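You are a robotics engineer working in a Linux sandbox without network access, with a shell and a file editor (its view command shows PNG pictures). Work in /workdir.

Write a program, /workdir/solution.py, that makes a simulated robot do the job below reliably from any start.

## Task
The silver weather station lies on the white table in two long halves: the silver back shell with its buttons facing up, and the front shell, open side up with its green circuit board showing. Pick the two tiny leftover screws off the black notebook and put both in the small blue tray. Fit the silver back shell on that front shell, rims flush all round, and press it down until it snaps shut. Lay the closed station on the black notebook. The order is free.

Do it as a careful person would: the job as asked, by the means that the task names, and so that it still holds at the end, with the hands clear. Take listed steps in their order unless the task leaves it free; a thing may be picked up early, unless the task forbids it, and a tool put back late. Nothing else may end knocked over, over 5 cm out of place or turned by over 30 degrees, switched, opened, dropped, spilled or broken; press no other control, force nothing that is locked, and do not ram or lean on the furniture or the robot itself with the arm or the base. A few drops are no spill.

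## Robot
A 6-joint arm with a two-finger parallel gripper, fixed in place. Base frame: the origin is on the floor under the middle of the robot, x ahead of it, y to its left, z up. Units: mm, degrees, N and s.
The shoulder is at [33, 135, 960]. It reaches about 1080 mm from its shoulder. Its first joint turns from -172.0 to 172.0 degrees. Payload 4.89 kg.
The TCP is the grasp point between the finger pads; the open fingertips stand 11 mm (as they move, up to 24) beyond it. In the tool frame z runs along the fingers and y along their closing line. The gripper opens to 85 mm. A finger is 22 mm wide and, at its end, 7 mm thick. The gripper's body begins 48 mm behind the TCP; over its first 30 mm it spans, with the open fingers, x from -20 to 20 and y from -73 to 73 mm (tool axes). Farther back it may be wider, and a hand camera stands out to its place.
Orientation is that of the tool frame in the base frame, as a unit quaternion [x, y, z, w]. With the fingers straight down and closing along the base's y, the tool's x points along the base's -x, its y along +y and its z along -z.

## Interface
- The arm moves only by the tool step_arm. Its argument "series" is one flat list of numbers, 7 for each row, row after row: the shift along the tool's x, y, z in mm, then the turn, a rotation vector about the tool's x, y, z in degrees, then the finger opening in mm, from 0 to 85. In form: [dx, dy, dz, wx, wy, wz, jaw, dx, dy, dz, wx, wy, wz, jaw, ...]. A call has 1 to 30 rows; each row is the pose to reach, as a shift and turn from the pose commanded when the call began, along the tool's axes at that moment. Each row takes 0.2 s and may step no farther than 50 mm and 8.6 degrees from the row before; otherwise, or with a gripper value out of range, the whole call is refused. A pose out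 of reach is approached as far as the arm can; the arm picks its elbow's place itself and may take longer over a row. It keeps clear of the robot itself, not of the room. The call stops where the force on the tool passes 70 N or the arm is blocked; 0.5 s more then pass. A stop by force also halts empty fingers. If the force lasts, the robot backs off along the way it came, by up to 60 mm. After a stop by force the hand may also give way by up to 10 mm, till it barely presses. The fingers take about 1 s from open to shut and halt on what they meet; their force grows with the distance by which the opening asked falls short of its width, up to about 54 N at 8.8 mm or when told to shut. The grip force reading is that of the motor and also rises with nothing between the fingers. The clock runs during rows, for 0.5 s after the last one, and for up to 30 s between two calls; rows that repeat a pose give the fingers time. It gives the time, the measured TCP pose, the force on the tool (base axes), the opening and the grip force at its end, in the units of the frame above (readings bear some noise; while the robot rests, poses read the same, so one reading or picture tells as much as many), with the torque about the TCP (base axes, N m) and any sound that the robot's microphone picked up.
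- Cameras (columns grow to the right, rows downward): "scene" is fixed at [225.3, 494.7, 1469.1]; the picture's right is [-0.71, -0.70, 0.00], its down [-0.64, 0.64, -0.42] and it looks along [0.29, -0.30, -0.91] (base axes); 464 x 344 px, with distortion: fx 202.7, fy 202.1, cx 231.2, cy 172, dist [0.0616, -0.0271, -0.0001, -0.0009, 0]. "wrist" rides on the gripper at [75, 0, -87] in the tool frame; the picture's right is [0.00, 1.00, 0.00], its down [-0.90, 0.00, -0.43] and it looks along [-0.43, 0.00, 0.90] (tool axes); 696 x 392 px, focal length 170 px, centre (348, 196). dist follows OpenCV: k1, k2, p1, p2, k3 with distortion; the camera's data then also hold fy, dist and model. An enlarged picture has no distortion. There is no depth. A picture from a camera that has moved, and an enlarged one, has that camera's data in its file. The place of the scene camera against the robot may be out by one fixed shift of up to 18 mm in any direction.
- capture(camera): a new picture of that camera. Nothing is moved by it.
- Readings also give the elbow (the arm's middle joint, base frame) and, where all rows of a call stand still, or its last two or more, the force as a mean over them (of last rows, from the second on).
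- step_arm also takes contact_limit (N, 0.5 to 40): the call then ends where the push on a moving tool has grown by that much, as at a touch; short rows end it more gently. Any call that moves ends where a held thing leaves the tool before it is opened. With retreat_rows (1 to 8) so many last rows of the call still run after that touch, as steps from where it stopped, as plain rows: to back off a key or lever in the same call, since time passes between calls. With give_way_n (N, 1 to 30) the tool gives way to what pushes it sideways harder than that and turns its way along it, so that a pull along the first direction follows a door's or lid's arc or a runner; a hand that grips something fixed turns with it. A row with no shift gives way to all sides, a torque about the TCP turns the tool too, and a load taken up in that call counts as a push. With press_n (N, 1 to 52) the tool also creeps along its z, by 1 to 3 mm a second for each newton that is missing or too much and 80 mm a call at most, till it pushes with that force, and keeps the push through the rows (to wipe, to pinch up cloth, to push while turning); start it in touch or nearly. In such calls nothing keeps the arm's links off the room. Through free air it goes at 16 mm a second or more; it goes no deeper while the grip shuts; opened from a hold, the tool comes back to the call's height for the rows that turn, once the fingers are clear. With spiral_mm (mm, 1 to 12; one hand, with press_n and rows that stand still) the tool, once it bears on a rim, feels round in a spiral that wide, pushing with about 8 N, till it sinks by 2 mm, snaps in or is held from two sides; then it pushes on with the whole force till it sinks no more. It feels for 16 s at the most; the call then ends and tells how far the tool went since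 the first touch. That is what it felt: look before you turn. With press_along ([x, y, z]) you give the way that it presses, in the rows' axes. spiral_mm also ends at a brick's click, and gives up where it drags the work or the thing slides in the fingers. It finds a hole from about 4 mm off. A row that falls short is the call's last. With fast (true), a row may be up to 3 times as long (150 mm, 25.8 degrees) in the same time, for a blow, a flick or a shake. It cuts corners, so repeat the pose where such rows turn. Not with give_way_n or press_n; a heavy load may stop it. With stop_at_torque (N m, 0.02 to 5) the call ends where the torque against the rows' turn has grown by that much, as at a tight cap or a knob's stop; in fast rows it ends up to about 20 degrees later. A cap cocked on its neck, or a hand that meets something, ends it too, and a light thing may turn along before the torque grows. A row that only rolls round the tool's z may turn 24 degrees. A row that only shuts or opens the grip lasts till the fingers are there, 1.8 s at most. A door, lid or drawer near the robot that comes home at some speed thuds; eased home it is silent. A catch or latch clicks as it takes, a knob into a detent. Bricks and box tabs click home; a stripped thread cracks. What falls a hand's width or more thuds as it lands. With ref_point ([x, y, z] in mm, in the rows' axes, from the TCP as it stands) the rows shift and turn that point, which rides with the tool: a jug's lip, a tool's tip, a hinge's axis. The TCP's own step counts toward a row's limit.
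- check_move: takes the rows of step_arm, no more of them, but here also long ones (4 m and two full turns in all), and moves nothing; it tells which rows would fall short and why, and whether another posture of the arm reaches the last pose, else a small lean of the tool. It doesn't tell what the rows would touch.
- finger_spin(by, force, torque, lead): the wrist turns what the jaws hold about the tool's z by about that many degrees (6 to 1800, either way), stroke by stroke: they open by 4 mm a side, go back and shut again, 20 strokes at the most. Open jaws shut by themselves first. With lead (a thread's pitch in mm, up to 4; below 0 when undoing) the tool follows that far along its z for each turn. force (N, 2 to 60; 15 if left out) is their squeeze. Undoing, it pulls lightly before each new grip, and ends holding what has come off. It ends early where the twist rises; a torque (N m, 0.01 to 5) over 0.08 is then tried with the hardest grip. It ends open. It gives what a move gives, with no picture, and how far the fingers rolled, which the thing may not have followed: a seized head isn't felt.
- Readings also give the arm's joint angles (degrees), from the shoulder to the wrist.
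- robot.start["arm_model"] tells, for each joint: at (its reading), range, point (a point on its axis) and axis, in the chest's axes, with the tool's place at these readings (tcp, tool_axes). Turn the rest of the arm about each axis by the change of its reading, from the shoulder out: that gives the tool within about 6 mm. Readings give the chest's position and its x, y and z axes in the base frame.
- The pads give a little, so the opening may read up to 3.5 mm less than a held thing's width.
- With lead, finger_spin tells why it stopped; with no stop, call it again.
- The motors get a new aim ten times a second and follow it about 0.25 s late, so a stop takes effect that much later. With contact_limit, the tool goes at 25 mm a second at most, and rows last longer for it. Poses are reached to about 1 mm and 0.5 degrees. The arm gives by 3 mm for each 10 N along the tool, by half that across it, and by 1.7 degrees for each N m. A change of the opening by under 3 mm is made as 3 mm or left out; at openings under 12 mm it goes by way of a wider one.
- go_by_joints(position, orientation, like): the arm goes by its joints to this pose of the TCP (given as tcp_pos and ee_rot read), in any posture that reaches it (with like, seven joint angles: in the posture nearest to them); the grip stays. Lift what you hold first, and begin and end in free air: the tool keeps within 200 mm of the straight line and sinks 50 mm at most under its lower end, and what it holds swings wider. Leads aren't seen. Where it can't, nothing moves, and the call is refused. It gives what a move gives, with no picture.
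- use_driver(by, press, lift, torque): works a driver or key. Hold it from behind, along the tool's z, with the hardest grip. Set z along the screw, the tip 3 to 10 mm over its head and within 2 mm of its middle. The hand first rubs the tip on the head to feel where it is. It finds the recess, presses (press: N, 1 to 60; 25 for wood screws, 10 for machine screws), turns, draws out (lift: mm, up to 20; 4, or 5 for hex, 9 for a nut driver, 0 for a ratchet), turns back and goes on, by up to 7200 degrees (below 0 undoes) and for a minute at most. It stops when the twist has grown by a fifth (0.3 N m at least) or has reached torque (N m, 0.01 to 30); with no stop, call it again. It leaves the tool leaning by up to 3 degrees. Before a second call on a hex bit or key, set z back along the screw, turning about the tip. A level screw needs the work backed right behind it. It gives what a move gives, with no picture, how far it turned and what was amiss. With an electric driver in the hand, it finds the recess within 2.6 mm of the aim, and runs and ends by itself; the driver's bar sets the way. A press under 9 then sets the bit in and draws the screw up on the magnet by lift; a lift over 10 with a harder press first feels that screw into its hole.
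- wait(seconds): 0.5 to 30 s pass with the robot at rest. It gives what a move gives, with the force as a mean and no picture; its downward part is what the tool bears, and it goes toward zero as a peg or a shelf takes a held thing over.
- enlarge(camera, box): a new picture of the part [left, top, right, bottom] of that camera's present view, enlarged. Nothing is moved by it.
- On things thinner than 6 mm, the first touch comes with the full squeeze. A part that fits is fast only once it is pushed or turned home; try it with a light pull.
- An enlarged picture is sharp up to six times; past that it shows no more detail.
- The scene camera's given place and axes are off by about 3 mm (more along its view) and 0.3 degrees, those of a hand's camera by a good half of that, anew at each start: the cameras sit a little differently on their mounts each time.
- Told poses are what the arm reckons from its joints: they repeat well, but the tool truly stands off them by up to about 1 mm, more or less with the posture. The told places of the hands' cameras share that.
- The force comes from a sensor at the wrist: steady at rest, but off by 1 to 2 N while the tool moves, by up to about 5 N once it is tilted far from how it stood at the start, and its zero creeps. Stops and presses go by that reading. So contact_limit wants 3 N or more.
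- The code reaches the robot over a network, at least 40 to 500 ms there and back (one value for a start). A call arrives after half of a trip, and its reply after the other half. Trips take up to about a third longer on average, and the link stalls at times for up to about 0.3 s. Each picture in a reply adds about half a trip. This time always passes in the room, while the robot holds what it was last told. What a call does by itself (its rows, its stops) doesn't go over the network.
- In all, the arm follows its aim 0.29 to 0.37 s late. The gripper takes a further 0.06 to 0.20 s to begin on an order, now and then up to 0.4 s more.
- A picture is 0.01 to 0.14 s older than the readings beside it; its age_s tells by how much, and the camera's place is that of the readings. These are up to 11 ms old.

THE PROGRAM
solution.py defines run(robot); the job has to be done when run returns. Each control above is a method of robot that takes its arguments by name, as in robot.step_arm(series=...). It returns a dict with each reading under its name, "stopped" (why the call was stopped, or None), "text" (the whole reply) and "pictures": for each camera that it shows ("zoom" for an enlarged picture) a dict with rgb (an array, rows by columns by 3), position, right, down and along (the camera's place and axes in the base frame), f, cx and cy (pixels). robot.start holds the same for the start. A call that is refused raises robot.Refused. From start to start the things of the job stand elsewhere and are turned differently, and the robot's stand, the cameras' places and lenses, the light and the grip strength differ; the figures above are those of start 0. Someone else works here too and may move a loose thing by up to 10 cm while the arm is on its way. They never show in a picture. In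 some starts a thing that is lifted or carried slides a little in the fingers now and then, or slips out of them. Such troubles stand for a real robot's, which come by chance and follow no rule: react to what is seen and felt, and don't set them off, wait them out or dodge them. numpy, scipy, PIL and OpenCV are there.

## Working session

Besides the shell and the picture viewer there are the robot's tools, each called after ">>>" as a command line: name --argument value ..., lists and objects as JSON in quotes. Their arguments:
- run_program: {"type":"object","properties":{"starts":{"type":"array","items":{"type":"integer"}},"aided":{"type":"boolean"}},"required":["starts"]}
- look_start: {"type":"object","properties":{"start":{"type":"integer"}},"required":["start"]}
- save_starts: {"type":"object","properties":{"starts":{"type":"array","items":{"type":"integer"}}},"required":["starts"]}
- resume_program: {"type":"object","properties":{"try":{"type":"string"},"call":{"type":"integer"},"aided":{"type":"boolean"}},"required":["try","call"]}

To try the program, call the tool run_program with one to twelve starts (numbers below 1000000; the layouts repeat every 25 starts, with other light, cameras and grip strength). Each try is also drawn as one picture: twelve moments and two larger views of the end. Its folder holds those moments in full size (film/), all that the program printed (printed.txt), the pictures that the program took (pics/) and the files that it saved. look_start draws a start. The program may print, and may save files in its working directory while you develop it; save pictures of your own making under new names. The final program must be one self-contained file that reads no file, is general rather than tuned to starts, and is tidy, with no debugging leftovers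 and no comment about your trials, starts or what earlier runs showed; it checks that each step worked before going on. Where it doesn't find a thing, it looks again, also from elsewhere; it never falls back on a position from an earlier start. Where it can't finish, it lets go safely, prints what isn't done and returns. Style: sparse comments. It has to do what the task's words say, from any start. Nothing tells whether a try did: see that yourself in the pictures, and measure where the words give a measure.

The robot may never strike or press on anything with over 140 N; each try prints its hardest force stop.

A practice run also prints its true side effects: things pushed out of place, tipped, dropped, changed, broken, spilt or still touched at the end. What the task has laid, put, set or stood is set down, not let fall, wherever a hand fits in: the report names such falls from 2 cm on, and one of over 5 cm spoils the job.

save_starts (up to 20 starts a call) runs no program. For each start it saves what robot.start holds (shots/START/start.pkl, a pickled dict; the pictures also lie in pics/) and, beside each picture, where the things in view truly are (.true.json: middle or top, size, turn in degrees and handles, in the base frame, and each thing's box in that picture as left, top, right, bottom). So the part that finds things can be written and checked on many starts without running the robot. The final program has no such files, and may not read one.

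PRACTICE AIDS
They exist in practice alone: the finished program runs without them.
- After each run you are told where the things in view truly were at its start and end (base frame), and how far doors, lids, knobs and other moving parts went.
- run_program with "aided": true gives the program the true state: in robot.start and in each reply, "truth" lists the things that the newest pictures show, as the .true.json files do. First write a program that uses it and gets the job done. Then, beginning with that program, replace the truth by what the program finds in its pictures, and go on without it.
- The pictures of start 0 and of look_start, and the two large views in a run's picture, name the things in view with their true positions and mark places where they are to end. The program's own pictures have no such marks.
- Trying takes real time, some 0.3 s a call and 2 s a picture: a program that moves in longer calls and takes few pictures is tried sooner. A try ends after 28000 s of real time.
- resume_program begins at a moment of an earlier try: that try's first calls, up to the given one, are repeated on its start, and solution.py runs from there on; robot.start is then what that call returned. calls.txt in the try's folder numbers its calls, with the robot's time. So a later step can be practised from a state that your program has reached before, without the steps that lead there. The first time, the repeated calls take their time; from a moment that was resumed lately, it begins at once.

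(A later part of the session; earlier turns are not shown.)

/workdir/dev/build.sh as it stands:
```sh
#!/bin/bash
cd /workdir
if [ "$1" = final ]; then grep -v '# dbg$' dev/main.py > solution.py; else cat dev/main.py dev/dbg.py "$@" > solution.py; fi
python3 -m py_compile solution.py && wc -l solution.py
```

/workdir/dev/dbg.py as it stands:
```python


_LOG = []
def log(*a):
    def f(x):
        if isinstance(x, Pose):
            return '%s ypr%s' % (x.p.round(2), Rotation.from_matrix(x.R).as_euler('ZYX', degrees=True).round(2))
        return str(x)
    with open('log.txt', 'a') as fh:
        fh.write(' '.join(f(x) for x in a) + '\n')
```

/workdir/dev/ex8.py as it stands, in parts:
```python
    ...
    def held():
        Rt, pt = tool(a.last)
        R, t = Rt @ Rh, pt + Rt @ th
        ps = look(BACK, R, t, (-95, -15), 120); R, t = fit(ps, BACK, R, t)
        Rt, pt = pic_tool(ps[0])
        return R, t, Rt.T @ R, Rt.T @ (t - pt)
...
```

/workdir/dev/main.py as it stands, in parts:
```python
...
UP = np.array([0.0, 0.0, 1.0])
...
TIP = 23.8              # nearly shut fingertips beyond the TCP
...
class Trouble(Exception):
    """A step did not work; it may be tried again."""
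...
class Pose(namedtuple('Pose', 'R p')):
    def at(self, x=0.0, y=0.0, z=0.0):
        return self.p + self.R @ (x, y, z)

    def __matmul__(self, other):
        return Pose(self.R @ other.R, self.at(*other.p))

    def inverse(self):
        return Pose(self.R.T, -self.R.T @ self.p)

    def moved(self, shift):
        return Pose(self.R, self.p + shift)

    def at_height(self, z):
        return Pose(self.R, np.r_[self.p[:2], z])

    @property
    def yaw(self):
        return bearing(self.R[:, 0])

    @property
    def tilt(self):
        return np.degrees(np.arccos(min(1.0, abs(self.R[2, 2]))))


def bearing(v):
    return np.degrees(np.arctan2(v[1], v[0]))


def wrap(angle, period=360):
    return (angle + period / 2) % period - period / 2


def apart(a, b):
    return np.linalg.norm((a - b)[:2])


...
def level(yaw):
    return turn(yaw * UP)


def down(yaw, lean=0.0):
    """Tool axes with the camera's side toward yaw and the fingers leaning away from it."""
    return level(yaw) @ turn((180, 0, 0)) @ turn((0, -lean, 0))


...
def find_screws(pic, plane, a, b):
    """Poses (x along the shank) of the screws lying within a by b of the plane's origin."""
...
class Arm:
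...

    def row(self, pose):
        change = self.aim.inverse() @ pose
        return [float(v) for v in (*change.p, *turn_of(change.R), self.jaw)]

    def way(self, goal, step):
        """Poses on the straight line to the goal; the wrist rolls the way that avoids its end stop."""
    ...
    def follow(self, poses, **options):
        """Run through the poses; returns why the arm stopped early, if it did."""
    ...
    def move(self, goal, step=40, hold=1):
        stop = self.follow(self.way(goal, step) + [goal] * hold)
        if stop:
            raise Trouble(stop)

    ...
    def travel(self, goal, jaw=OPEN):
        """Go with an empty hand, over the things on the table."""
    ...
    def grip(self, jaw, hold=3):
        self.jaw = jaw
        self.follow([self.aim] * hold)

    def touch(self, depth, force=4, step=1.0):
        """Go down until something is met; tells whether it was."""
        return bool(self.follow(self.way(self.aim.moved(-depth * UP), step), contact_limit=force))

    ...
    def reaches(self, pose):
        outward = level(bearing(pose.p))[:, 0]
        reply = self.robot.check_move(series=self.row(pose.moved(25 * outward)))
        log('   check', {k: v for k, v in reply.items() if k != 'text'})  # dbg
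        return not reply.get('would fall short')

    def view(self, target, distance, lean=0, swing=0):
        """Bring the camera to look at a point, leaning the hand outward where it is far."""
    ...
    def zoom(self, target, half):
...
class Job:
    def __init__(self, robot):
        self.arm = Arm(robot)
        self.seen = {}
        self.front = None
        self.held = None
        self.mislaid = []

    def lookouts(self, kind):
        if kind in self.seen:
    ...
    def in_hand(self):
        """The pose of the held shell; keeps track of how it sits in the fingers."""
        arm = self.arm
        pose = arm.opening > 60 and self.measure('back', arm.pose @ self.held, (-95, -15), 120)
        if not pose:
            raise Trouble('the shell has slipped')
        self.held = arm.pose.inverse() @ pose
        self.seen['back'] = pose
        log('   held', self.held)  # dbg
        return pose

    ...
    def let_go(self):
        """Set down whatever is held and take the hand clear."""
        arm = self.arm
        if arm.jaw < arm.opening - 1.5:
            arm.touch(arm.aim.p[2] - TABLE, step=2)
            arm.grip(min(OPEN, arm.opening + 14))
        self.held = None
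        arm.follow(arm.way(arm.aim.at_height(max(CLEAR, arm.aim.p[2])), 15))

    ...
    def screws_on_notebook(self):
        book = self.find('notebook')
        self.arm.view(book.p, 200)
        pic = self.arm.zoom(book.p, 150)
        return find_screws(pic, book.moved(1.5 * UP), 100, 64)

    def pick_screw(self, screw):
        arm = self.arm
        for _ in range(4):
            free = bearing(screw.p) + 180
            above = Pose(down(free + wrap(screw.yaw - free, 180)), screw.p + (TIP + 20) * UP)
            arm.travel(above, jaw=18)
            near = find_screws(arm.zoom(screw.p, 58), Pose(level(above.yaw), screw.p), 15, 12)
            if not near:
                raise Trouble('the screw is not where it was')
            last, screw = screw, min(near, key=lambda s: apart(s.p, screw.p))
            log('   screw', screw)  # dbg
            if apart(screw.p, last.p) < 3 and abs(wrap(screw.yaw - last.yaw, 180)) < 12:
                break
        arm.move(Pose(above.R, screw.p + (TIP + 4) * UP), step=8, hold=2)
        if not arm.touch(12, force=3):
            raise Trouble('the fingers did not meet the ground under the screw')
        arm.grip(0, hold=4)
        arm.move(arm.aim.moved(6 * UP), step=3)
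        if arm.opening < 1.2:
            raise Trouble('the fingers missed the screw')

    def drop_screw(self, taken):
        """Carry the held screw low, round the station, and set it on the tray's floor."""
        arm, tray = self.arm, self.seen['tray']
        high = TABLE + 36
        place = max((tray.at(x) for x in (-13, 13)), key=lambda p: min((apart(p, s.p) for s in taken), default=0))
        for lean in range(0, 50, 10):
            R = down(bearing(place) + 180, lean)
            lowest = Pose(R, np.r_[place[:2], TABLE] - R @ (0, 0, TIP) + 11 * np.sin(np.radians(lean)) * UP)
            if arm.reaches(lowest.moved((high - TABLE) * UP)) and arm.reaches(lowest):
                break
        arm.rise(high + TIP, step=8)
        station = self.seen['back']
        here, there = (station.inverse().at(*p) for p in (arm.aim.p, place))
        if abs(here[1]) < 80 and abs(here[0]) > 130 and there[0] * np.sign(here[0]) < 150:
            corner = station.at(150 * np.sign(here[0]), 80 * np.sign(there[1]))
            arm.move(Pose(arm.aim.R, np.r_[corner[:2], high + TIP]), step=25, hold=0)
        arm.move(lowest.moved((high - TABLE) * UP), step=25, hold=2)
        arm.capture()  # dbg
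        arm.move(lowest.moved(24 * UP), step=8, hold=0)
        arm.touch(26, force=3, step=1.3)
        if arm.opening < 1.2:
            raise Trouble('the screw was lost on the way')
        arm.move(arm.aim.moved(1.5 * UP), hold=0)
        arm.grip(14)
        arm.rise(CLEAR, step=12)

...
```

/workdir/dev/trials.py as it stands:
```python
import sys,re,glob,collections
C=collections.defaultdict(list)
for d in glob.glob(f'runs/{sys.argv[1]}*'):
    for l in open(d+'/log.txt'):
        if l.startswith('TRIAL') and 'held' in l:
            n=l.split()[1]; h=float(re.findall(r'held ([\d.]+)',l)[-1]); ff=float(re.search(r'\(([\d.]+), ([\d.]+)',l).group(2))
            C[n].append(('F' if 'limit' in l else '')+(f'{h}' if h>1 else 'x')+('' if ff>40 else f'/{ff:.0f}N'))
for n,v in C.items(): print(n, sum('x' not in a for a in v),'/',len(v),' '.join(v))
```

>>> run_program --starts '[0,1]'

```text
start 0: the program crashed; ended at 447 s after 294 calls; force stops 1, the hardest at 70 N; side effects: none; picture: runs/017_start0/film.png
truly, at the start (base frame, mm): screw tray middle [720.0, 652.0, 770.0], turned -144.0 degrees; silver weather station middle [566.0, 495.0, 767.0], turned -45.0 degrees; notebook middle [750.0, 283.0, 766.0], turned 45.0 degrees
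truly, at the end (base frame, mm): case screw middle [804.0, 275.0, 775.0], turned -50.0 degrees; screw tray middle [720.0, 652.0, 770.0], turned -144.0 degrees; case screw middle [702.0, 283.0, 775.0], turned -42.0 degrees; silver weather station middle [566.0, 495.0, 767.0], turned -45.0 degrees; notebook middle [751.0, 283.0, 766.0], turned 45.0 degrees; stand cord middle [865.0, 501.0, 765.0]; charger second slot spring middle [965.0, 474.0, 783.0], slid to -0.0 (shut 0.0, open 2.0); charger start button middle [1031.0, 416.0, 788.0], slid to -0.0 (shut 0.0, open 1.0); battery charger middle [1015.0, 449.0, 773.0], turned -41.0 degrees; charger first slot spring middle [983.0, 494.0, 783.0], slid to -0.0 (shut 0.0, open 2.0); sponge middle [1131.0, 502.0, 776.0]; battery charger cord middle [1189.0, 325.0, 779.0]; stand adapter plug middle [1190.0, 196.0, 890.0], turned -135.0 degrees; rechargeable battery middle [1044.0, 634.0, 771.0], turned 45.0 degrees; rechargeable tray middle [1029.0, 647.0, 767.0], turned -42.0 degrees; rechargeable battery middle [1014.0, 660.0, 771.0], turned 50.0 degrees
truly, parts that move: silver station alarm button slides from 0 (shut) to 1 (open) mm: -0 at the start, -0 to -0 on the way, -0 at the end; silver station hour button slides from 0 (shut) to 1 (open) mm: -0 at the start, -0 to -0 on the way, -0 at the end; silver station unit button slides from 0 (shut) to 1 (open) mm: -0 at the start, -0 to -0 on the way, -0 at the end; silver station channel button slides from 0 (shut) to 1 (open) mm: -0 at the start, -0 to -0 on the way, -0 at the end; silver station talk button slides from 0 (shut) to 1 (open) mm: -0 at the start, -0 to -0 on the way, -0 at the end; charger second slot spring slides from 0 (shut) to 2 (open) mm: -0 at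 the start, -0 to -0 on the way, -0 at the end; charger start button slides from 0 (shut) to 1 (open) mm: -0 at the start, -0 to -0 on the way, -0 at the end; charger first slot spring slides from 0 (shut) to 2 (open) mm: -0 at the start, -0 to -0 on the way, -0 at the end
Traceback (most recent call last):
  File "solution.py", line 751, in run
    trial('diag', across=35)
    ~~~~~^^^^^^^^^^^^^^^^^^^
  File "solution.py", line 745, in trial
    arm.move(arm.aim.at_height(z0 + 0.8), step=3)
    ~~~~~~~~^^^^^^^^^^^^^^^^^^^^^^^^^^^^^^^^^^^^^
  File "solution.py", line 343, in move
    raise Trouble(stop)
<run_path>.Trouble: stopped in row 4: the held thing left the tool; the commanded pose is now the measured one

start 1: the program crashed; ended at 1046 s after 697 calls; force stops 1, the hardest at 70 N; side effects: none; picture: runs/017_start1/film.png
truly, at the start (base frame, mm): screw tray middle [540.0, 643.0, 768.0], turned 38.0 degrees; silver weather station middle [495.0, 495.0, 767.0], turned -45.0 degrees; notebook middle [679.0, 283.0, 766.0], turned 45.0 degrees; silver station back shell middle [283.0, 707.0, 770.0], turned -45.0 degrees
truly, at the end (base frame, mm): case screw middle [758.0, 309.0, 775.0], turned -170.0 degrees; screw tray middle [540.0, 643.0, 768.0], turned 38.0 degrees; case screw middle [661.0, 308.0, 774.0], turned 63.0 degrees; silver weather station middle [495.0, 495.0, 767.0], turned -45.0 degrees; notebook middle [683.0, 282.0, 766.0], turned 45.0 degrees; silver station talk button middle [579.0, 411.0, 768.0], slid to -0.0 (shut 0.0, open 1.0); stand cord middle [794.0, 501.0, 765.0]; charger start button middle [960.0, 416.0, 788.0], slid to -0.0 (shut 0.0, open 1.0); battery charger middle [944.0, 449.0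, 773.0], turned -41.0 degrees; stand adapter plug middle [1119.0, 196.0, 890.0], turned -135.0 degrees; sponge middle [1061.0, 502.0, 776.0]; battery charger cord middle [1118.0, 325.0, 779.0]; rechargeable battery middle [973.0, 634.0, 771.0], turned 45.0 degrees; rechargeable tray middle [958.0, 647.0, 767.0], turned -42.0 degrees; rechargeable battery middle [943.0, 660.0, 771.0], turned 50.0 degrees; grey station battery cover middle [802.0, 719.0, 762.0], turned -109.0 degrees
truly, parts that move: silver station alarm button slides from 0 (shut) to 1 (open) mm: -0 at the start, -0 to -0 on the way, -0 at the end; silver station channel button slides from 0 (shut) to 1 (open) mm: -0 at the start, -0 to -0 on the way, -0 at the end; tester button slides from 0 (shut) to 1 (open) mm: -0 at the start, -0 to -0 on the way, -0 at the end; silver station hour button slides from 0 (shut) to 1 (open) mm: -0 at the start, -0 to -0 on the way, -0 at the end; charger start button slides from 0 (shut) to 1 (open) mm: -0 at the start, -0 to -0 on the way, -0 at the end; silver station talk button slides from 0 (shut) to 1 (open) mm: -0 at the start, -0 to -0 on the way, -0 at the end
Traceback (most recent call last):
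  File "solution.py", line 750, in run
    trial('jaw2.9', jaw=2.9)
    ~~~~~^^^^^^^^^^^^^^^^^^^
  File "solution.py", line 713, in trial
    screw = min(job.screws_on_notebook(), key=lambda s: apart(s.p, screw.p)); continue
ValueError: min() iterable argument is empty
```

```bash
cd /workdir; python3 dev/trials.py 017; grep TRIAL runs/017_start1/log.txt | head -10 | cut -c1-170
```

```text
stage5 17 / 19 3.1 3.1 x 3.1 3.1 3.1 3.2 3.2 x 3.2 3.2 3.2 3.2 3.2 3.2 3.2 3.2 3.2 3.2
jaw2 19 / 19 3.1 3.1/16N 3.1/17N 3.1/17N 3.1/17N 3.1/17N 3.2 3.2 3.2 2.1/0N 3.2 3.2 3.2 2.1/17N 3.2 3.2 3.2 3.2 2.1/0N
jaw2.9 18 / 18 2.0/8N 3.1/18N 3.1/17N 3.1/18N 3.1/17N 3.1/18N 3.2/17N 3.2/17N 2.1/12N 3.2/16N 3.2/17N 3.2/17N 3.2/17N 3.2/17N 3.2/17N 3.2/17N 3.2/17N 2.1/0N
diag 11 / 18 3.1 3.1 Fx 3.1 3.1 3.1 3.7 3.2 x x 3.2 3.2 x 3.2 x 3.2 x Fx
stage6-2 17 / 17 3.1/16N 3.1/18N 3.1/18N 3.1/16N 3.1/14N 2.1/0N 2.1/34N 3.2/28N 2.1/38N 1.6/0N 3.2/0N 2.1/12N 3.2/17N 2.1/29N 2.1/13N 2.1/35N 2.1/12N
TRIAL stage5 y -0.6 z 796.7 +0.0 f 1.0 (3.2, 49.1, 0.0, 0.6, '') held 3.2 yaw -117 pre 4.8
TRIAL jaw2 y -0.0 z 796.8 +0.0 f 1.4 (3.2, 48.8, 0.1, 0.8, '') held 3.2 yaw -120 pre 17.9
TRIAL jaw2.9 y -0.1 z 796.7 +0.0 f 0.9 (3.2, 17.3, 0.1, 0.6, '') held 3.2 yaw -117 pre 17.9
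TRIAL diag y -0.7 z 796.8 +0.0 f 0.8 (3.7, 49.0, 0.1, 0.7, '') held 3.7 yaw -83 pre 17.9
TRIAL stage6-2 y 2.0 z 796.9 +0.0 f -0.1 (11.3, 0.1, 0.2, -0.6, '') held 2.1 yaw -96 pre 6.0
TRIAL stage5 y -0.3 z 796.5 +0.0 f 1.2 (3.2, 48.9, 0.0, 0.7, '') held 3.2 yaw -84 pre 5.3
TRIAL jaw2 y -0.0 z 796.5 +0.0 f 0.6 (3.2, 48.6, 0.1, 0.7, '') held 3.2 yaw -81 pre 17.9
TRIAL jaw2.9 y 0.3 z 796.6 +0.0 f 0.7 (3.2, 17.3, 0.1, 0.2, '') held 3.2 yaw -76 pre 17.9
TRIAL diag y -0.5 z 796.7 +0.0 f 0.7 (3.2, 47.8, 0.3, 1.1, '') held 3.2 yaw 138 pre 17.9
TRIAL stage6-2 y -0.4 z 796.8 +0.0 f 0.3 (3.2, 34.1, 0.2, 0.0, '') held 2.1 yaw 123 pre 6.0
```

```bash
cd /workdir; grep -h TRIAL runs/017_start*/log.txt | grep -v diag | grep -v 'held 3\.' | cut -c1-170; echo; grep -h -B6 -A3 'TRIAL jaw2.9.*held 2' runs/017_start*/log.txt | cut -c1-200 | head -40
```

```text
TRIAL jaw2.9 y 1.6 z 796.9 +0.0 f 0.6 (2.0, 8.3, 1.2, 7.5, '') held 2.0 yaw -123 pre 18.0
TRIAL stage5 y -0.6 z 796.9 +0.0 f 1.0 (0.0, 43.4, 2.3, 5.6, '') held 0.0 yaw 129 pre 6.1
TRIAL stage6-2 y 2.0 z 796.9 +0.0 f -0.1 (11.3, 0.1, 0.2, -0.6, '') held 2.1 yaw -96 pre 6.0
TRIAL stage6-2 y -0.4 z 796.8 +0.0 f 0.3 (3.2, 34.1, 0.2, 0.0, '') held 2.1 yaw 123 pre 6.0
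TRIAL stage5 y 0.7 z 796.6 +0.0 f 0.8 (0.0, 43.8, 2.7, 6.1, '') held 0.0 yaw -105 pre 4.8
TRIAL jaw2.9 y -1.5 z 796.6 +0.0 f 1.2 (0.0, 11.9, 2.9, 5.3, '') held 2.1 yaw -103 pre 17.9
TRIAL jaw2 y -0.6 z 796.5 +0.0 f 1.1 (2.1, 0.1, 1.7, 1.3, 'the held thing left the tool; the commande') held 2.1 yaw 125 pre 17.9
TRIAL stage6-2 y 1.0 z 796.8 +0.0 f 0.9 (3.7, 38.2, 0.1, 0.7, '') held 2.1 yaw -91 pre 5.5
TRIAL stage6-2 y 0.6 z 796.7 +0.0 f 1.0 (2.1, 0.5, 2.5, 5.1, '') held 1.6 yaw 137 pre 6.0
TRIAL stage6-2 y 0.6 z 796.9 +0.0 f 0.9 (2.8, 11.7, 0.7, 3.4, '') held 2.1 yaw -167 pre 6.9
TRIAL jaw2 y -1.0 z 796.9 +0.0 f 1.2 (0.0, 17.3, 2.4, 8.3, '') held 2.1 yaw -167 pre 17.9
TRIAL stage6-2 y 0.5 z 796.8 +0.0 f 1.8 (0.0, 29.3, 2.6, 6.0, '') held 2.1 yaw -72 pre 6.0
TRIAL stage6-2 y -0.5 z 796.8 +0.0 f 1.3 (1.2, 12.8, 2.2, 4.1, '') held 2.1 yaw 135 pre 6.0
TRIAL stage6-2 y 0.0 z 796.8 +0.0 f 0.7 (3.2, 35.2, 0.1, 0.6, '') held 2.1 yaw 164 pre 6.0
TRIAL jaw2.9 y -1.8 z 796.8 +0.0 f 1.1 (2.1, 0.1, 2.5, 2.3, 'the held thing left the tool; the commande') held 2.1 yaw 132 pre 17.9
TRIAL stage6-2 y -0.0 z 796.8 +0.0 f 1.5 (2.1, 12.3, 1.6, 3.4, '') held 2.1 yaw -179 pre 6.0
TRIAL jaw2 y -1.9 z 796.8 +0.0 f 1.1 (2.1, 0.1, 1.0, 2.6, 'the held thing left the tool; the commande') held 2.1 yaw -180 pre 17.9

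     > 43.9 [794.5, 275.1, 818.5] [-0.2, -0.8, -0.2] 18.0 0.1 {}   
   blob 7.3 x 2.5 area 13 [-0.4 -1.2]
     > 45.7 [794.3, 275.2, 801.5] [0.0, 0.4, 0.3] 18.0 0.1 {}   
     > 47.9 [794.2, 275.3, 796.9] [0.4, 0.7, 0.6] 18.0 0.1 {'contact_limit': 3} stopped in row 8: the force on the tool changed by as much as was asked; the commanded pose now lies on the row's line, 
     > 49.6 [793.9, 276.1, 798.1] [-2.2, -0.1, 7.5] 2.0 8.3 {}   
     > 50.8 [793.9, 276.2, 803.8] [-1.3, -0.5, -0.7] 2.0 0.1 {} stopped in row 4: the held thing left the tool; the commanded pose is now the measured one  
TRIAL jaw2.9 y 1.6 z 796.9 +0.0 f 0.6 (2.0, 8.3, 1.2, 7.5, '') held 2.0 yaw -123 pre 18.0
     > 53.1 [793.6, 276.6, 798.1] [-2.3, 0.3, 6.7] 2.4 5.5 {}   
     > 56.3 [793.8, 276.7, 801.7] [-0.5, 0.1, -0.3] 18.0 0.1 {}   
     > 57.6 [793.9, 276.6, 855.3] [-0.4, 0.4, -0.6] 18.0 0.0 {}   
--
   blob 9.3 x 2.5 area 11 [ 0.6 -0.9]
   blob 5.1 x 4.2 area 10 [-13.6  10.8]
     > 235.2 [745.1, 302.7, 801.7] [-0.2, -1.3, 0.7] 17.9 0.0 {}   
     > 237.4 [744.4, 303.4, 796.6] [0.2, -0.8, 1.2] 17.9 0.1 {'contact_limit': 3} stopped in row 8: the force on the tool changed by as much as was asked; the commanded pose now lies on the row's line
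     > 243.5 [744.8, 303.3, 799.5] [-0.1, -0.7, 5.3] 0.0 11.9 {}   
     > 244.7 [744.6, 303.5, 804.4] [-0.4, -0.6, -0.6] 2.1 0.1 {} stopped in row 4: the held thing left the tool; the commanded pose is now the measured one  
TRIAL jaw2.9 y -1.5 z 796.6 +0.0 f 1.2 (0.0, 11.9, 2.9, 5.3, '') held 2.1 yaw -103 pre 17.9
     > 246.2 [744.9, 303.7, 799.4] [-0.9, -1.4, 5.4] 2.1 0.1 {}   
     > 248.1 [744.9, 303.7, 799.6] [0.1, -1.0, 0.0] 17.9 0.0 {}   
     > 249.4 [744.5, 303.5, 855.1] [0.7, -0.9, -0.3] 17.9 0.0 {}   
--
   blob 7.6 x 2.8 area 14 [-0.9  0.4]
   blob 4.6 x 1.7 area 6 [-20.9  18.1]
     > 969.4 [648.6, 291.5, 801.1] [-0.7, -0.2, 0.1] 17.9 0.0 {}   
     > 971.4 [648.7, 291.4, 796.8] [-0.7, -0.3, 1.1] 17.9 0.2 {'contact_limit': 3} stopped in row 7: the force on the tool changed by as much as was asked; the commanded pose now lies on the row's lin
     > 973.7 [649.2, 291.5, 799.3] [-0.6, -0.2, 2.3] 2.1 0.1 {} stopped in row 3: the held thing left the tool; the commanded pose is now the measured one  
     > 975.0 [649.1, 291.5, 804.4] [-0.5, 0.1, -0.6] 2.1 0.0 {}   
TRIAL jaw2.9 y -1.8 z 796.8 +0.0 f 1.1 (2.1, 0.1, 2.5, 2.3, 'the held thing left the tool; the commande') held 2.1 yaw 132 pre 17.9
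     > 976.5 [649.4, 291.7, 799.5] [-1.8, -1.0, 10.1] 0.0 6.0 {}   
     > 978.2 [649.0, 291.7, 797.5] [-0.8, 0.1, 0.0] 17.9 0.0 {}   
     > 979.5 [649.0, 291.4, 854.7] [-1.0, 0.0, -0.8] 17.9 0.1 {}   
```

```bash
cd /workdir && python3 - <<'E'
s=open('dev/main.py').read()
def rep(a,b):
    global s
    assert s.count(a)==1,(s.count(a),a)
    s=s.replace(a,b)
rep('''    def row(self, pose):''','''    @property
    def holding(self):
        return self.opening > 1 and self.reading['finger_force'] > 6

    def row(self, pose):''')
rep('''        log('   check', {k: v for k, v in reply.items() if k != 'text'})  # dbg
        return not reply.get('would fall short')''','''        return 'every row is in reach' in reply''')
rep("if arm.jaw < arm.opening - 1.5:","if arm.holding:")
rep("        self.mislaid = []\n","        self.mislaid = []\n        self.skew = 0.0\n")
rep('''        log('   held', self.held)  # dbg
''','''        self.skew = self.held.p[1]      # the shell is truly centred, so this is the camera's error
        log('   held', self.held)  # dbg
''')
rep('''        self.arm.view(book.p, 200)
        pic = self.arm.zoom(book.p, 150)
        return find_screws(pic, book.moved(1.5 * UP), 100, 64)''','''        self.arm.view(book.p, 200, swing=wrap(book.yaw + 90 - bearing(book.p), 180))
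        pic = self.arm.zoom(book.p, 150)
        return find_screws(pic, book.moved(1.5 * UP), 103, 76)''')
a=s.index("    def pick_screw"); b=s.index("    def drop_screw")
s=s[:a]+'''    def hover(self, screw):
        """Line the fingers up with a screw from just above it; returns its pose as seen from there."""
        for _ in range(4):
            free = bearing(screw.p) + 180
            above = Pose(down(free + wrap(screw.yaw - free, 180)), screw.p + (TIP + 20) * UP)
            self.arm.travel(above, jaw=18)
            near = find_screws(self.arm.zoom(screw.p, 58), Pose(level(above.yaw), screw.p), 15, 12)
            if not near:
                raise Trouble('the screw is not where it was')
            last, screw = screw, min(near, key=lambda s: apart(s.p, screw.p))
            log('   screw', screw)  # dbg
            if apart(screw.p, last.p) < 3 and abs(wrap(screw.yaw - last.yaw, 180)) < 10:
                break
        return Pose(level(above.yaw), screw.p)

    def pick_screw(self, screw):
        """A gentle pinch rides over the head less often; a screw that stands upright needs a full one."""
        arm = self.arm
        for jaw in (2.5, 2.5, 0, 2.5, 0):
            screw = self.hover(screw)
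            arm.move(Pose(down(screw.yaw), screw.at(0, -self.skew, TIP + 3)), step=8, hold=2)
            if not arm.touch(12, force=3):
                raise Trouble('the fingers did not meet the ground under the screw')
            arm.grip(jaw, hold=4)
            arm.follow(arm.way(arm.aim.moved(7 * UP), 3) + [arm.aim.moved(7 * UP)])
            if arm.holding:
                return
            log('MISS')  # dbg
        raise Trouble('the fingers missed the screw')

'''+s[b:]
rep('''        if arm.opening < 1.2:
            raise Trouble('the screw was lost on the way')''','''        if not arm.holding:
            raise Trouble('the screw was lost on the way')''')
s=s.replace("screw.at(0, -self.skew, TIP + 3)","screw.at(0, self.skew, TIP + 3)")
open('dev/main.py','w').write(s)
E
dev/build.sh
cat > dev/sum.sh <<'E'
#!/bin/bash
cd /workdir
for d in runs/$1*; do echo "== $d"; grep -hE 'STEP|MISS|left the tool|70 N|blocked|SHORT|snap|thud' $d/log.txt | cut -c1-130; cat $d/printed.txt | tail -8; done
E
chmod +x dev/sum.sh
```

```text
703 solution.py
```

>>> run_program --starts '[0,2,3,4,5,18]'

```text
start 0: the program ran to its end; ended at 295 s after 263 calls; force stops 0; side effects: none; picture: runs/018_start0/film.png
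truly, at the start (base frame, mm): screw tray middle [720.0, 652.0, 770.0], turned -144.0 degrees; silver weather station middle [566.0, 495.0, 767.0], turned -45.0 degrees; notebook middle [750.0, 283.0, 766.0], turned 45.0 degrees
truly, at the end (base frame, mm): screw tray middle [720.0, 651.0, 770.0], turned -145.0 degrees; silver weather station middle [750.0, 281.0, 780.0], turned -45.0 degrees; notebook middle [750.0, 283.0, 766.0], turned 45.0 degrees; silver station back shell middle [750.0, 281.0, 794.0], turned -45.0 degrees; silver station hour button middle [778.0, 245.0, 802.0], slid to -0.0 (shut 0.0, open 1.0); silver station unit button middle [786.0, 253.0, 802.0], slid to -0.0 (shut 0.0, open 1.0); silver station alarm button middle [769.0, 236.0, 802.0], slid to -0.0 (shut 0.0, open 1.0); silver station channel button middle [795.0, 262.0, 802.0], slid to -0.0 (shut 0.0, open 1.0); silver station battery cover middle [700.0, 331.0, 804.0], turned -45.0 degrees; stand cord middle [865.0, 501.0, 765.0]; charger second slot spring middle [965.0, 474.0, 783.0], slid to -0.0 (shut 0.0, open 2.0); charger start button middle [1031.0, 416.0, 788.0], slid to -0.0 (shut 0.0, open 1.0); charger first slot spring middle [983.0, 494.0, 783.0], slid to -0.0 (shut 0.0, open 2.0); battery charger middle [1015.0, 449.0, 773.0], turned -41.0 degrees; stand adapter plug middle [1190.0, 196.0, 890.0], turned -135.0 degrees
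truly, parts that move: silver station alarm button slides from 0 (shut) to 1 (open) mm: -0 at the start, -0 to -0 on the way, -0 at the end; silver station hour button slides from 0 (shut) to 1 (open) mm: -0 at the start, -0 to -0 on the way, -0 at the end; silver station unit button slides from 0 (shut) to 1 (open) mm: -0 at the start, -0 to -0 on the way, -0 at the end; silver station channel button slides from 0 (shut) to 1 (open) mm: -0 at the start, -0 to -0 on the way, -0 at the end; silver station talk button slides from 0 (shut) to 1 (open) mm: -0 at the start, -0 to -0 on the way, -0 at the end; tester button slides from 0 (shut) to 1 (open) mm: -0 at the start, -0 to -0 on the way, -0 at the end; charger second slot spring slides from 0 (shut) to 2 (open) mm: -0 at the start, -0 to -0 on the way, -0 at the end; charger first slot spring slides from 0 (shut) to 2 (open) mm: -0 at the start, -0 to -0 on the way, -0 at the end
close_station: the back shell does not sit flush
clear_screws: the screw is not in the tray
clear_screws: the screw is not where it was
clear_screws: the screw is not where it was
clear_screws: the screw is not where it was
clear_screws: the screw is not where it was
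clear_screws: the screw is not where it was
Not done: putting both screws in the tray

start 2: the program ran to its end; ended at 348 s after 262 calls; force stops 0; side effects: none; picture: runs/018_start2/film.png
truly, at the start (base frame, mm): screw tray middle [828.0, 404.0, 769.0], turned 48.0 degrees; silver weather station middle [530.0, 530.0, 767.0], turned -45.0 degrees; notebook middle [714.0, 318.0, 766.0], turned 45.0 degrees; silver station back shell middle [318.0, 743.0, 770.0], turned -45.0 degrees; silver station battery cover middle [268.0, 793.0, 779.0], turned -45.0 degrees
truly, at the end (base frame, mm): case screw middle [820.0, 394.0, 767.0], turned 134.0 degrees; screw tray middle [826.0, 403.0, 769.0], turned 48.0 degrees; case screw middle [834.0, 419.0, 767.0], turned -93.0 degrees; silver weather station middle [534.0, 532.0, 767.0], turned -45.0 degrees; notebook middle [714.0, 317.0, 766.0], turned 45.0 degrees; stand cord middle [830.0, 536.0, 765.0]; charger start button middle [996.0, 451.0, 788.0], slid to -0.0 (shut 0.0, open 1.0); battery charger middle [979.0, 484.0, 773.0], turned -41.0 degrees; sponge middle [1096.0, 537.0, 776.0]; rechargeable battery middle [1008.0, 669.0, 771.0], turned 45.0 degrees; rechargeable tray middle [993.0, 682.0, 767.0], turned -42.0 degrees; battery charger cord middle [1154.0, 360.0, 779.0]; silver station back shell middle [534.0, 532.0, 783.0], turned -45.0 degrees; stand adapter plug middle [1155.0, 231.0, 890.0], turned -135.0 degrees; grey station battery cover middle [838.0, 755.0, 762.0], turned -109.0 degrees; clamp lamp button middle [1095.0, 684.0, 784.0], slid to -0.0 (shut 0.0, open 2.0)
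truly, parts that move: silver station alarm button slides from 0 (shut) to 1 (open) mm: -0 at the start, -0 to -0 on the way, -0 at the end; silver station hour button slides from 0 (shut) to 1 (open) mm: -0 at the start, -0 to -0 on the way, -0 at the end; silver station talk button slides from 0 (shut) to 1 (open) mm: -0 at the start, -0 to -0 on the way, -0 at the end; tester button slides from 0 (shut) to 1 (open) mm: -0 at the start, -0 to -0 on the way, -0 at the end; battery tester slot spring slides from 0 (shut) to 2 (open) mm: -0 at the start, -0 to -0 on the way, -0 at the end; silver station unit button slides from 0 (shut) to 1 (open) mm: -0 at the start, -0 to -0 on the way, -0 at the end; silver station channel button slides from 0 (shut) to 1 (open) mm: -0 at the start, -0 to -0 on the way, -0 at the end; charger start button slides from 0 (shut) to 1 (open) mm: -0 at the start, -0 to -0 on the way, -0 at the end
close_station: the back shell does not sit flush
close_station: the back shell does not sit flush
close_station: the back shell does not sit flush
close_station: the back shell does not sit flush
close_station: the back shell does not sit flush
Not done: closing the station
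Not done: laying the station on the notebook

start 3: the program ran to its end; ended at 297 s after 250 calls; force stops 0; side effects: none; picture: runs/018_start3/film.png
truly, at the start (base frame, mm): screw tray middle [569.0, 701.0, 768.0], turned -22.0 degrees; silver weather station middle [530.0, 530.0, 767.0], turned -45.0 degrees; notebook middle [714.0, 318.0, 766.0], turned 45.0 degrees
truly, at the end (base frame, mm): case screw middle [721.0, 558.0, 762.0], turned 146.0 degrees; screw tray middle [569.0, 701.0, 768.0], turned -22.0 degrees; silver weather station middle [712.0, 320.0, 780.0], turned -45.0 degrees; notebook middle [714.0, 318.0, 766.0], turned 45.0 degrees; silver station back shell middle [712.0, 320.0, 794.0], turned -44.0 degrees; silver station unit button middle [748.0, 293.0, 802.0], slid to -0.0 (shut 0.0, open 1.0); silver station hour button middle [740.0, 284.0, 802.0], slid to -0.0 (shut 0.0, open 1.0); silver station channel button middle [756.0, 301.0, 802.0], slid to -0.0 (shut 0.0, open 1.0); silver station alarm button middle [731.0, 276.0, 802.0], slid to -0.0 (shut 0.0, open 1.0); silver station battery cover middle [661.0, 370.0, 804.0], turned -44.0 degrees; stand cord middle [829.0, 536.0, 765.0]; charger second slot spring middle [930.0, 509.0, 783.0], slid to -0.0 (shut 0.0, open 2.0); charger start button middle [996.0, 451.0, 788.0], slid to -0.0 (shut 0.0, open 1.0); charger first slot spring middle [948.0, 530.0, 783.0], slid to -0.0 (shut 0.0, open 2.0); battery charger middle [979.0, 484.0, 773.0], turned -41.0 degrees
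truly, parts that move: silver station alarm button slides from 0 (shut) to 1 (open) mm: -0 at the start, -0 to -0 on the way, -0 at the end; silver station hour button slides from 0 (shut) to 1 (open) mm: -0 at the start, -0 to -0 on the way, -0 at the end; silver station unit button slides from 0 (shut) to 1 (open) mm: -0 at the start, -0 to -0 on the way, -0 at the end; silver station talk button slides from 0 (shut) to 1 (open) mm: -0 at the start, -0 to -0 on the way, -0 at the end; silver station channel button slides from 0 (shut) to 1 (open) mm: -0 at the start, -0 to -0 on the way, -0 at the end; charger start button slides from 0 (shut) to 1 (open) mm: -0 at the start, -0 to -0 on the way, -0 at the end; sensor channel switch slides from 0 (shut) to 16 (open) mm: 0 at the start, 0 to 0 on the way, 0 at the end; charger second slot spring slides from 0 (shut) to 2 (open) mm: -0 at the start, -0 to -0 on the way, -0 at the end
close_station: the back shell does not sit flush
clear_screws: stopped in row 4: the held thing left the tool; the commanded pose is now the measured one
clear_screws: the screw is not where it was
clear_screws: a screw is missing
clear_screws: a screw is missing
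clear_screws: a screw is missing
clear_screws: a screw is missing
Not done: putting both screws in the tray

start 4: the program ran to its end; ended at 268 s after 253 calls; force stops 0; side effects: none; picture: runs/018_start4/film.png
truly, at the start (base frame, mm): screw tray middle [618.0, 677.0, 768.0], turned -54.0 degrees; silver weather station middle [601.0, 531.0, 767.0], turned -45.0 degrees; notebook middle [785.0, 319.0, 766.0], turned 45.0 degrees
truly, at the end (base frame, mm): case screw middle [627.0, 669.0, 766.0], turned -57.0 degrees; screw tray middle [618.0, 677.0, 768.0], turned -54.0 degrees; case screw middle [613.0, 688.0, 766.0], turned 153.0 degrees; silver weather station middle [605.0, 535.0, 767.0], turned -45.0 degrees; notebook middle [785.0, 319.0, 766.0], turned 45.0 degrees; silver station battery cover middle [554.0, 586.0, 792.0], turned -45.0 degrees; silver station back shell middle [605.0, 535.0, 783.0], turned -45.0 degrees; silver station channel button middle [649.0, 516.0, 790.0], slid to -0.0 (shut 0.0, open 1.0); weather station stand middle [638.0, 956.0, 789.0], turned -89.0 degrees; grey station front shell middle [790.0, 944.0, 784.0], turned -83.0 degrees; cross-head screwdriver middle [484.0, 901.0, 769.0], turned -25.0 degrees; grey station back shell middle [815.0, 932.0, 769.0], turned -78.0 degrees; stand cord middle [900.0, 536.0, 765.0]; toffee bag middle [951.0, 859.0, 769.0]; sensor channel switch middle [459.0, 1060.0, 789.0], slid to 0.0 (shut 0.0, open 16.0); charger second slot spring middle [1000.0, 510.0, 783.0], slid to -0.0 (shut 0.0, open 2.0)
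truly, parts that move: silver station alarm button slides from 0 (shut) to 1 (open) mm: -0 at the start, -0 to -0 on the way, -0 at the end; silver station hour button slides from 0 (shut) to 1 (open) mm: -0 at the start, -0 to -0 on the way, -0 at the end; silver station unit button slides from 0 (shut) to 1 (open) mm: -0 at the start, -0 to -0 on the way, -0 at the end; silver station channel button slides from 0 (shut) to 1 (open) mm: -0 at the start, -0 to -0 on the way, -0 at the end; silver station talk button slides from 0 (shut) to 1 (open) mm: -0 at the start, -0 to -0 on the way, -0 at the end; tester button slides from 0 (shut) to 1 (open) mm: -0 at the start, -0 to -0 on the way, -0 at the end; sensor channel switch slides from 0 (shut) to 16 (open) mm: 0 at the start, 0 to 0 on the way, 0 at the end; charger second slot spring slides from 0 (shut) to 2 (open) mm: -0 at the start, -0 to -0 on the way, -0 at the end
close_station: the back shell does not sit flush
close_station: the back shell does not sit flush
close_station: the back shell does not sit flush
close_station: the back shell does not sit flush
close_station: the back shell does not sit flush
Not done: closing the station
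Not done: laying the station on the notebook

start 5: the program ran to its end; ended at 354 s after 297 calls; force stops 0; side effects: none; picture: runs/018_start5/film.png
truly, at the start (base frame, mm): screw tray middle [601.0, 756.0, 768.0], turned -10.0 degrees; silver weather station middle [565.0, 566.0, 767.0], turned -45.0 degrees; notebook middle [749.0, 354.0, 766.0], turned 45.0 degrees
truly, at the end (base frame, mm): screw tray middle [602.0, 756.0, 768.0], turned -10.0 degrees; silver weather station middle [749.0, 354.0, 780.0], turned -44.0 degrees; notebook middle [749.0, 354.0, 766.0], turned 45.0 degrees; silver station back shell middle [749.0, 354.0, 794.0], turned -44.0 degrees; silver station unit button middle [786.0, 327.0, 802.0], slid to -0.0 (shut 0.0, open 1.0); silver station hour button middle [778.0, 318.0, 802.0], slid to -0.0 (shut 0.0, open 1.0); silver station channel button middle [794.0, 336.0, 802.0], slid to -0.0 (shut 0.0, open 1.0); silver station alarm button middle [769.0, 310.0, 802.0], slid to -0.0 (shut 0.0, open 1.0); silver station battery cover middle [698.0, 404.0, 804.0], turned -44.0 degrees; stand cord middle [865.0, 572.0, 765.0]; charger second slot spring middle [965.0, 545.0, 783.0], slid to -0.0 (shut 0.0, open 2.0); charger start button middle [1031.0, 487.0, 788.0], slid to -0.0 (shut 0.0, open 1.0); charger first slot spring middle [983.0, 566.0, 783.0], slid to -0.0 (shut 0.0, open 2.0); battery charger middle [1014.0, 520.0, 773.0], turned -41.0 degrees; stand adapter plug middle [1190.0, 267.0, 890.0], turned -135.0 degrees; sponge middle [1131.0, 573.0, 776.0]
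truly, parts that move: silver station alarm button slides from 0 (shut) to 1 (open) mm: -0 at the start, -0 to -0 on the way, -0 at the end; silver station hour button slides from 0 (shut) to 1 (open) mm: -0 at the start, -0 to -0 on the way, -0 at the end; silver station talk button slides from 0 (shut) to 1 (open) mm: -0 at the start, -0 to -0 on the way, -0 at the end; tester button slides from 0 (shut) to 1 (open) mm: -0 at the start, -0 to -0 on the way, -0 at the end; silver station unit button slides from 0 (shut) to 1 (open) mm: -0 at the start, -0 to -0 on the way, -0 at the end; silver station channel button slides from 0 (shut) to 1 (open) mm: -0 at the start, -0 to -0 on the way, -0 at the end; sensor channel switch slides from 0 (shut) to 16 (open) mm: 0 at the start, 0 to 0 on the way, 0 at the end; charger second slot spring slides from 0 (shut) to 2 (open) mm: -0 at the start, -0 to -0 on the way, -0 at the end
close_station: the back shell does not sit flush
close_station: the back shell does not sit flush
close_station: the back shell does not sit flush
clear_screws: the screw is not in the tray
clear_screws: the screw is not in the tray
clear_screws: a screw is missing
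clear_screws: a screw is missing
clear_screws: a screw is missing
clear_screws: a screw is missing
Not done: putting both screws in the tray

start 18: the program ran to its end; ended at 255 s after 208 calls; force stops 0; side effects: none; picture: runs/018_start18/film.png
truly, at the start (base frame, mm): screw tray middle [913.0, 588.0, 768.0], turned -164.0 degrees; silver weather station middle [601.0, 530.0, 767.0], turned -45.0 degrees; notebook middle [785.0, 318.0, 766.0], turned 45.0 degrees
truly, at the end (base frame, mm): case screw middle [917.0, 580.0, 766.0], turned -51.0 degrees; screw tray middle [913.0, 588.0, 768.0], turned -163.0 degrees; case screw middle [938.0, 598.0, 766.0], turned 139.0 degrees; silver weather station middle [788.0, 317.0, 780.0], turned -45.0 degrees; notebook middle [785.0, 318.0, 766.0], turned 45.0 degrees; silver station back shell middle [788.0, 317.0, 794.0], turned -45.0 degrees; silver station hour button middle [816.0, 281.0, 802.0], slid to -0.0 (shut 0.0, open 1.0); silver station unit button middle [824.0, 289.0, 802.0], slid to -0.0 (shut 0.0, open 1.0); silver station alarm button middle [807.0, 272.0, 802.0], slid to -0.0 (shut 0.0, open 1.0); silver station channel button middle [833.0, 298.0, 802.0], slid to -0.0 (shut 0.0, open 1.0); silver station battery cover middle [737.0, 367.0, 804.0], turned -45.0 degrees; stand cord middle [900.0, 536.0, 765.0]; charger second slot spring middle [1001.0, 509.0, 783.0], slid to -0.0 (shut 0.0, open 2.0); charger start button middle [1067.0, 451.0, 788.0], slid to -0.0 (shut 0.0, open 1.0); charger first slot spring middle [1018.0, 530.0, 783.0], slid to -0.0 (shut 0.0, open 2.0); battery charger middle [1050.0, 484.0, 773.0], turned -41.0 degrees
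truly, parts that move: silver station alarm button slides from 0 (shut) to 1 (open) mm: -0 at the start, -0 to -0 on the way, -0 at the end; silver station hour button slides from 0 (shut) to 1 (open) mm: -0 at the start, -0 to -0 on the way, -0 at the end; silver station unit button slides from 0 (shut) to 1 (open) mm: -0 at the start, -0 to -0 on the way, -0 at the end; silver station channel button slides from 0 (shut) to 1 (open) mm: -0 at the start, -0 to -0 on the way, -0 at the end; silver station talk button slides from 0 (shut) to 1 (open) mm: -0 at the start, -0 to -0 on the way, -0 at the end; tester button slides from 0 (shut) to 1 (open) mm: -0 at the start, -0 to -0 on the way, -0 at the end; charger start button slides from 0 (shut) to 1 (open) mm: -0 at the start, -0 to -0 on the way, -0 at the end; grey station talk button slides from 0 (shut) to 1 (open) mm: -0 at the start, -0 to -0 on the way, -0 at the end
close_station: the back shell does not sit flush
```

```bash
cd /workdir && for s in 2 4 18; do echo "== $s"; awk '/STEP clear/{exit} 1' runs/018_start$s/log.txt | grep -E 'STEP|fit front|misfit|held \[' | grep -v 'held \[' | cut -c1-110 | awk 'NR<=24'; done
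```

```text
== 2
STEP close_station
   fit front 12 14 0.52 [531.18 532.39 773.64] ypr[-4.495e+01 -2.000e-02  2.000e-02]
   misfit [[-300.05, 0.41, 7.78], [-300.05, 0.72, 8.13]]
   fit front 8 8 0.49 [531.32 532.19 773.76] ypr[-44.91  -0.11  -0.14]
   misfit [[-0.16, 0.08, 28.83], [-0.16, 0.22, 29.13]]
   misfit [[0.11, 0.22, 26.09], [0.11, 0.57, 26.36]]
   misfit [[0.1, -0.42, 20.39], [0.1, -0.09, 20.32]]
   misfit [[-0.09, -0.51, 20.39], [-0.09, -0.54, 20.64]]
STEP close_station
   misfit [[0.01, -0.47, 20.57], [0.01, -0.48, 20.78]]
   fit front 8 8 0.43 [531.9  532.58 773.79] ypr[-44.93  -0.07  -0.11]
   misfit [[0.4, -0.41, 29.36], [0.4, -0.22, 29.52]]
   misfit [[-0.97, 0.35, 25.92], [-0.97, 0.4, 25.91]]
   misfit [[0.5, -0.26, 20.29], [0.5, -0.22, 20.34]]
   misfit [[0.27, -0.21, 20.24], [0.27, -0.12, 20.59]]
STEP close_station
   misfit [[0.28, -0.23, 20.32], [0.28, -0.14, 20.62]]
   fit front 8 8 0.54 [532.78 533.   773.55] ypr[-4.487e+01 -1.000e-02 -1.300e-01]
   misfit [[0.73, 0.9, 29.36], [0.72, -0.81, 28.8]]
   misfit [[-0.44, -0.09, 25.88], [-0.44, 0.05, 25.31]]
   misfit [[0.12, 0.53, 20.7], [0.12, 0.55, 20.75]]
   fit front 8 8 0.49 [533.29 532.79 773.68] ypr[-44.85  -0.11  -0.13]
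   misfit [[-0.28, -0.18, 28.92], [-0.28, -0.28, 28.56]]
   misfit [[-0.35, -0.4, 25.39], [-0.35, -0.43, 26.7]]
== 4
STEP close_station
   fit front 12 14 0.33 [604.27 530.23 771.54] ypr[-4.506e+01  1.000e-02 -8.000e-02]
   misfit [[-300.06, -0.51, 7.72], [-300.06, -0.35, 7.75]]
   fit front 8 8 0.49 [604.08 530.24 771.71] ypr[-4.503e+01 -1.000e-02 -1.900e-01]
   misfit [[3.17, 1.53, 27.02], [3.15, -0.93, 28.88]]
   misfit [[-0.13, -0.01, 25.13], [-0.13, -0.69, 25.13]]
   misfit [[0.88, -1.34, 20.37], [0.88, -0.05, 20.16]]
   fit front 8 8 0.59 [604.26 529.32 771.61] ypr[-4.496e+01 -2.000e-02 -2.300e-01]
   misfit [[6.4, 0.83, 26.96], [6.39, -0.08, 28.27]]
   misfit [[0.68, 0.09, 26.13], [0.67, 1.07, 25.56]]
   misfit [[-0.66, 0.08, 20.41], [-0.67, -0.9, 20.46]]
   misfit [[-0.61, 0.22, 20.61], [-0.62, -0.64, 20.41]]
STEP close_station
   misfit [[-0.54, 0.21, 20.76], [-0.54, -0.71, 20.55]]
   fit front 8 8 0.41 [604.72 530.73 771.72] ypr[-4.489e+01  2.000e-02 -1.900e-01]
   misfit [[0.12, -0.63, 28.95], [0.12, -0.49, 28.76]]
   misfit [[0.37, 0.77, 25.63], [0.37, 0.89, 25.33]]
   misfit [[-0.18, 0.25, 20.45], [-0.18, 0.39, 20.41]]
   misfit [[-0.0, 0.02, 20.42], [-0.0, 0.18, 20.31]]
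STEP close_station
   misfit [[-0.0, -0.02, 20.47], [-0.0, 0.15, 20.31]]
   fit front 8 8 0.42 [605.94 532.02 771.64] ypr[-4.487e+01 -1.000e-02 -1.700e-01]
   misfit [[2.48, -0.17, 27.68], [2.48, -0.75, 28.73]]
   misfit [[0.37, 0.15, 25.37], [0.37, -0.46, 26.23]]
== 18
STEP close_station
   fit front 12 13 0.33 [599.95 529.03 773.76] ypr[-45.    -0.19  -0.15]
   misfit [[-300.05, 0.34, 7.41], [-300.05, 0.64, 8.22]]
   fit front 8 8 0.50 [600.08 529.02 773.7 ] ypr[-44.98  -0.16  -0.25]
   misfit [[-0.16, -0.54, 29.81], [-0.16, -0.84, 29.62]]
   misfit [[0.06, -0.04, 25.15], [0.06, -0.21, 24.95]]
   misfit [[-0.04, 0.15, 19.85], [-0.04, -0.18, 20.42]]
   misfit [[0.06, -0.07, 19.79], [0.06, -0.36, 20.28]]
STEP close_station
   misfit [[0.09, -0.09, 19.87], [0.09, -0.34, 20.48]]
   fit front 8 8 0.52 [599.3  528.18 773.75] ypr[-44.91  -0.22  -0.32]
   misfit [[-0.71, 0.55, 28.48], [-0.72, 1.68, 28.52]]
   misfit [[0.13, 0.51, 25.99], [0.13, -0.38, 26.18]]
   misfit [[-0.14, 0.27, 19.71], [-0.14, -0.83, 20.2]]
   misfit [[-0.18, -0.77, 19.78], [-0.19, 0.1, 20.19]]
   misfit [[-0.28, -0.19, 18.72], [-0.28, 0.12, 19.38]]
```

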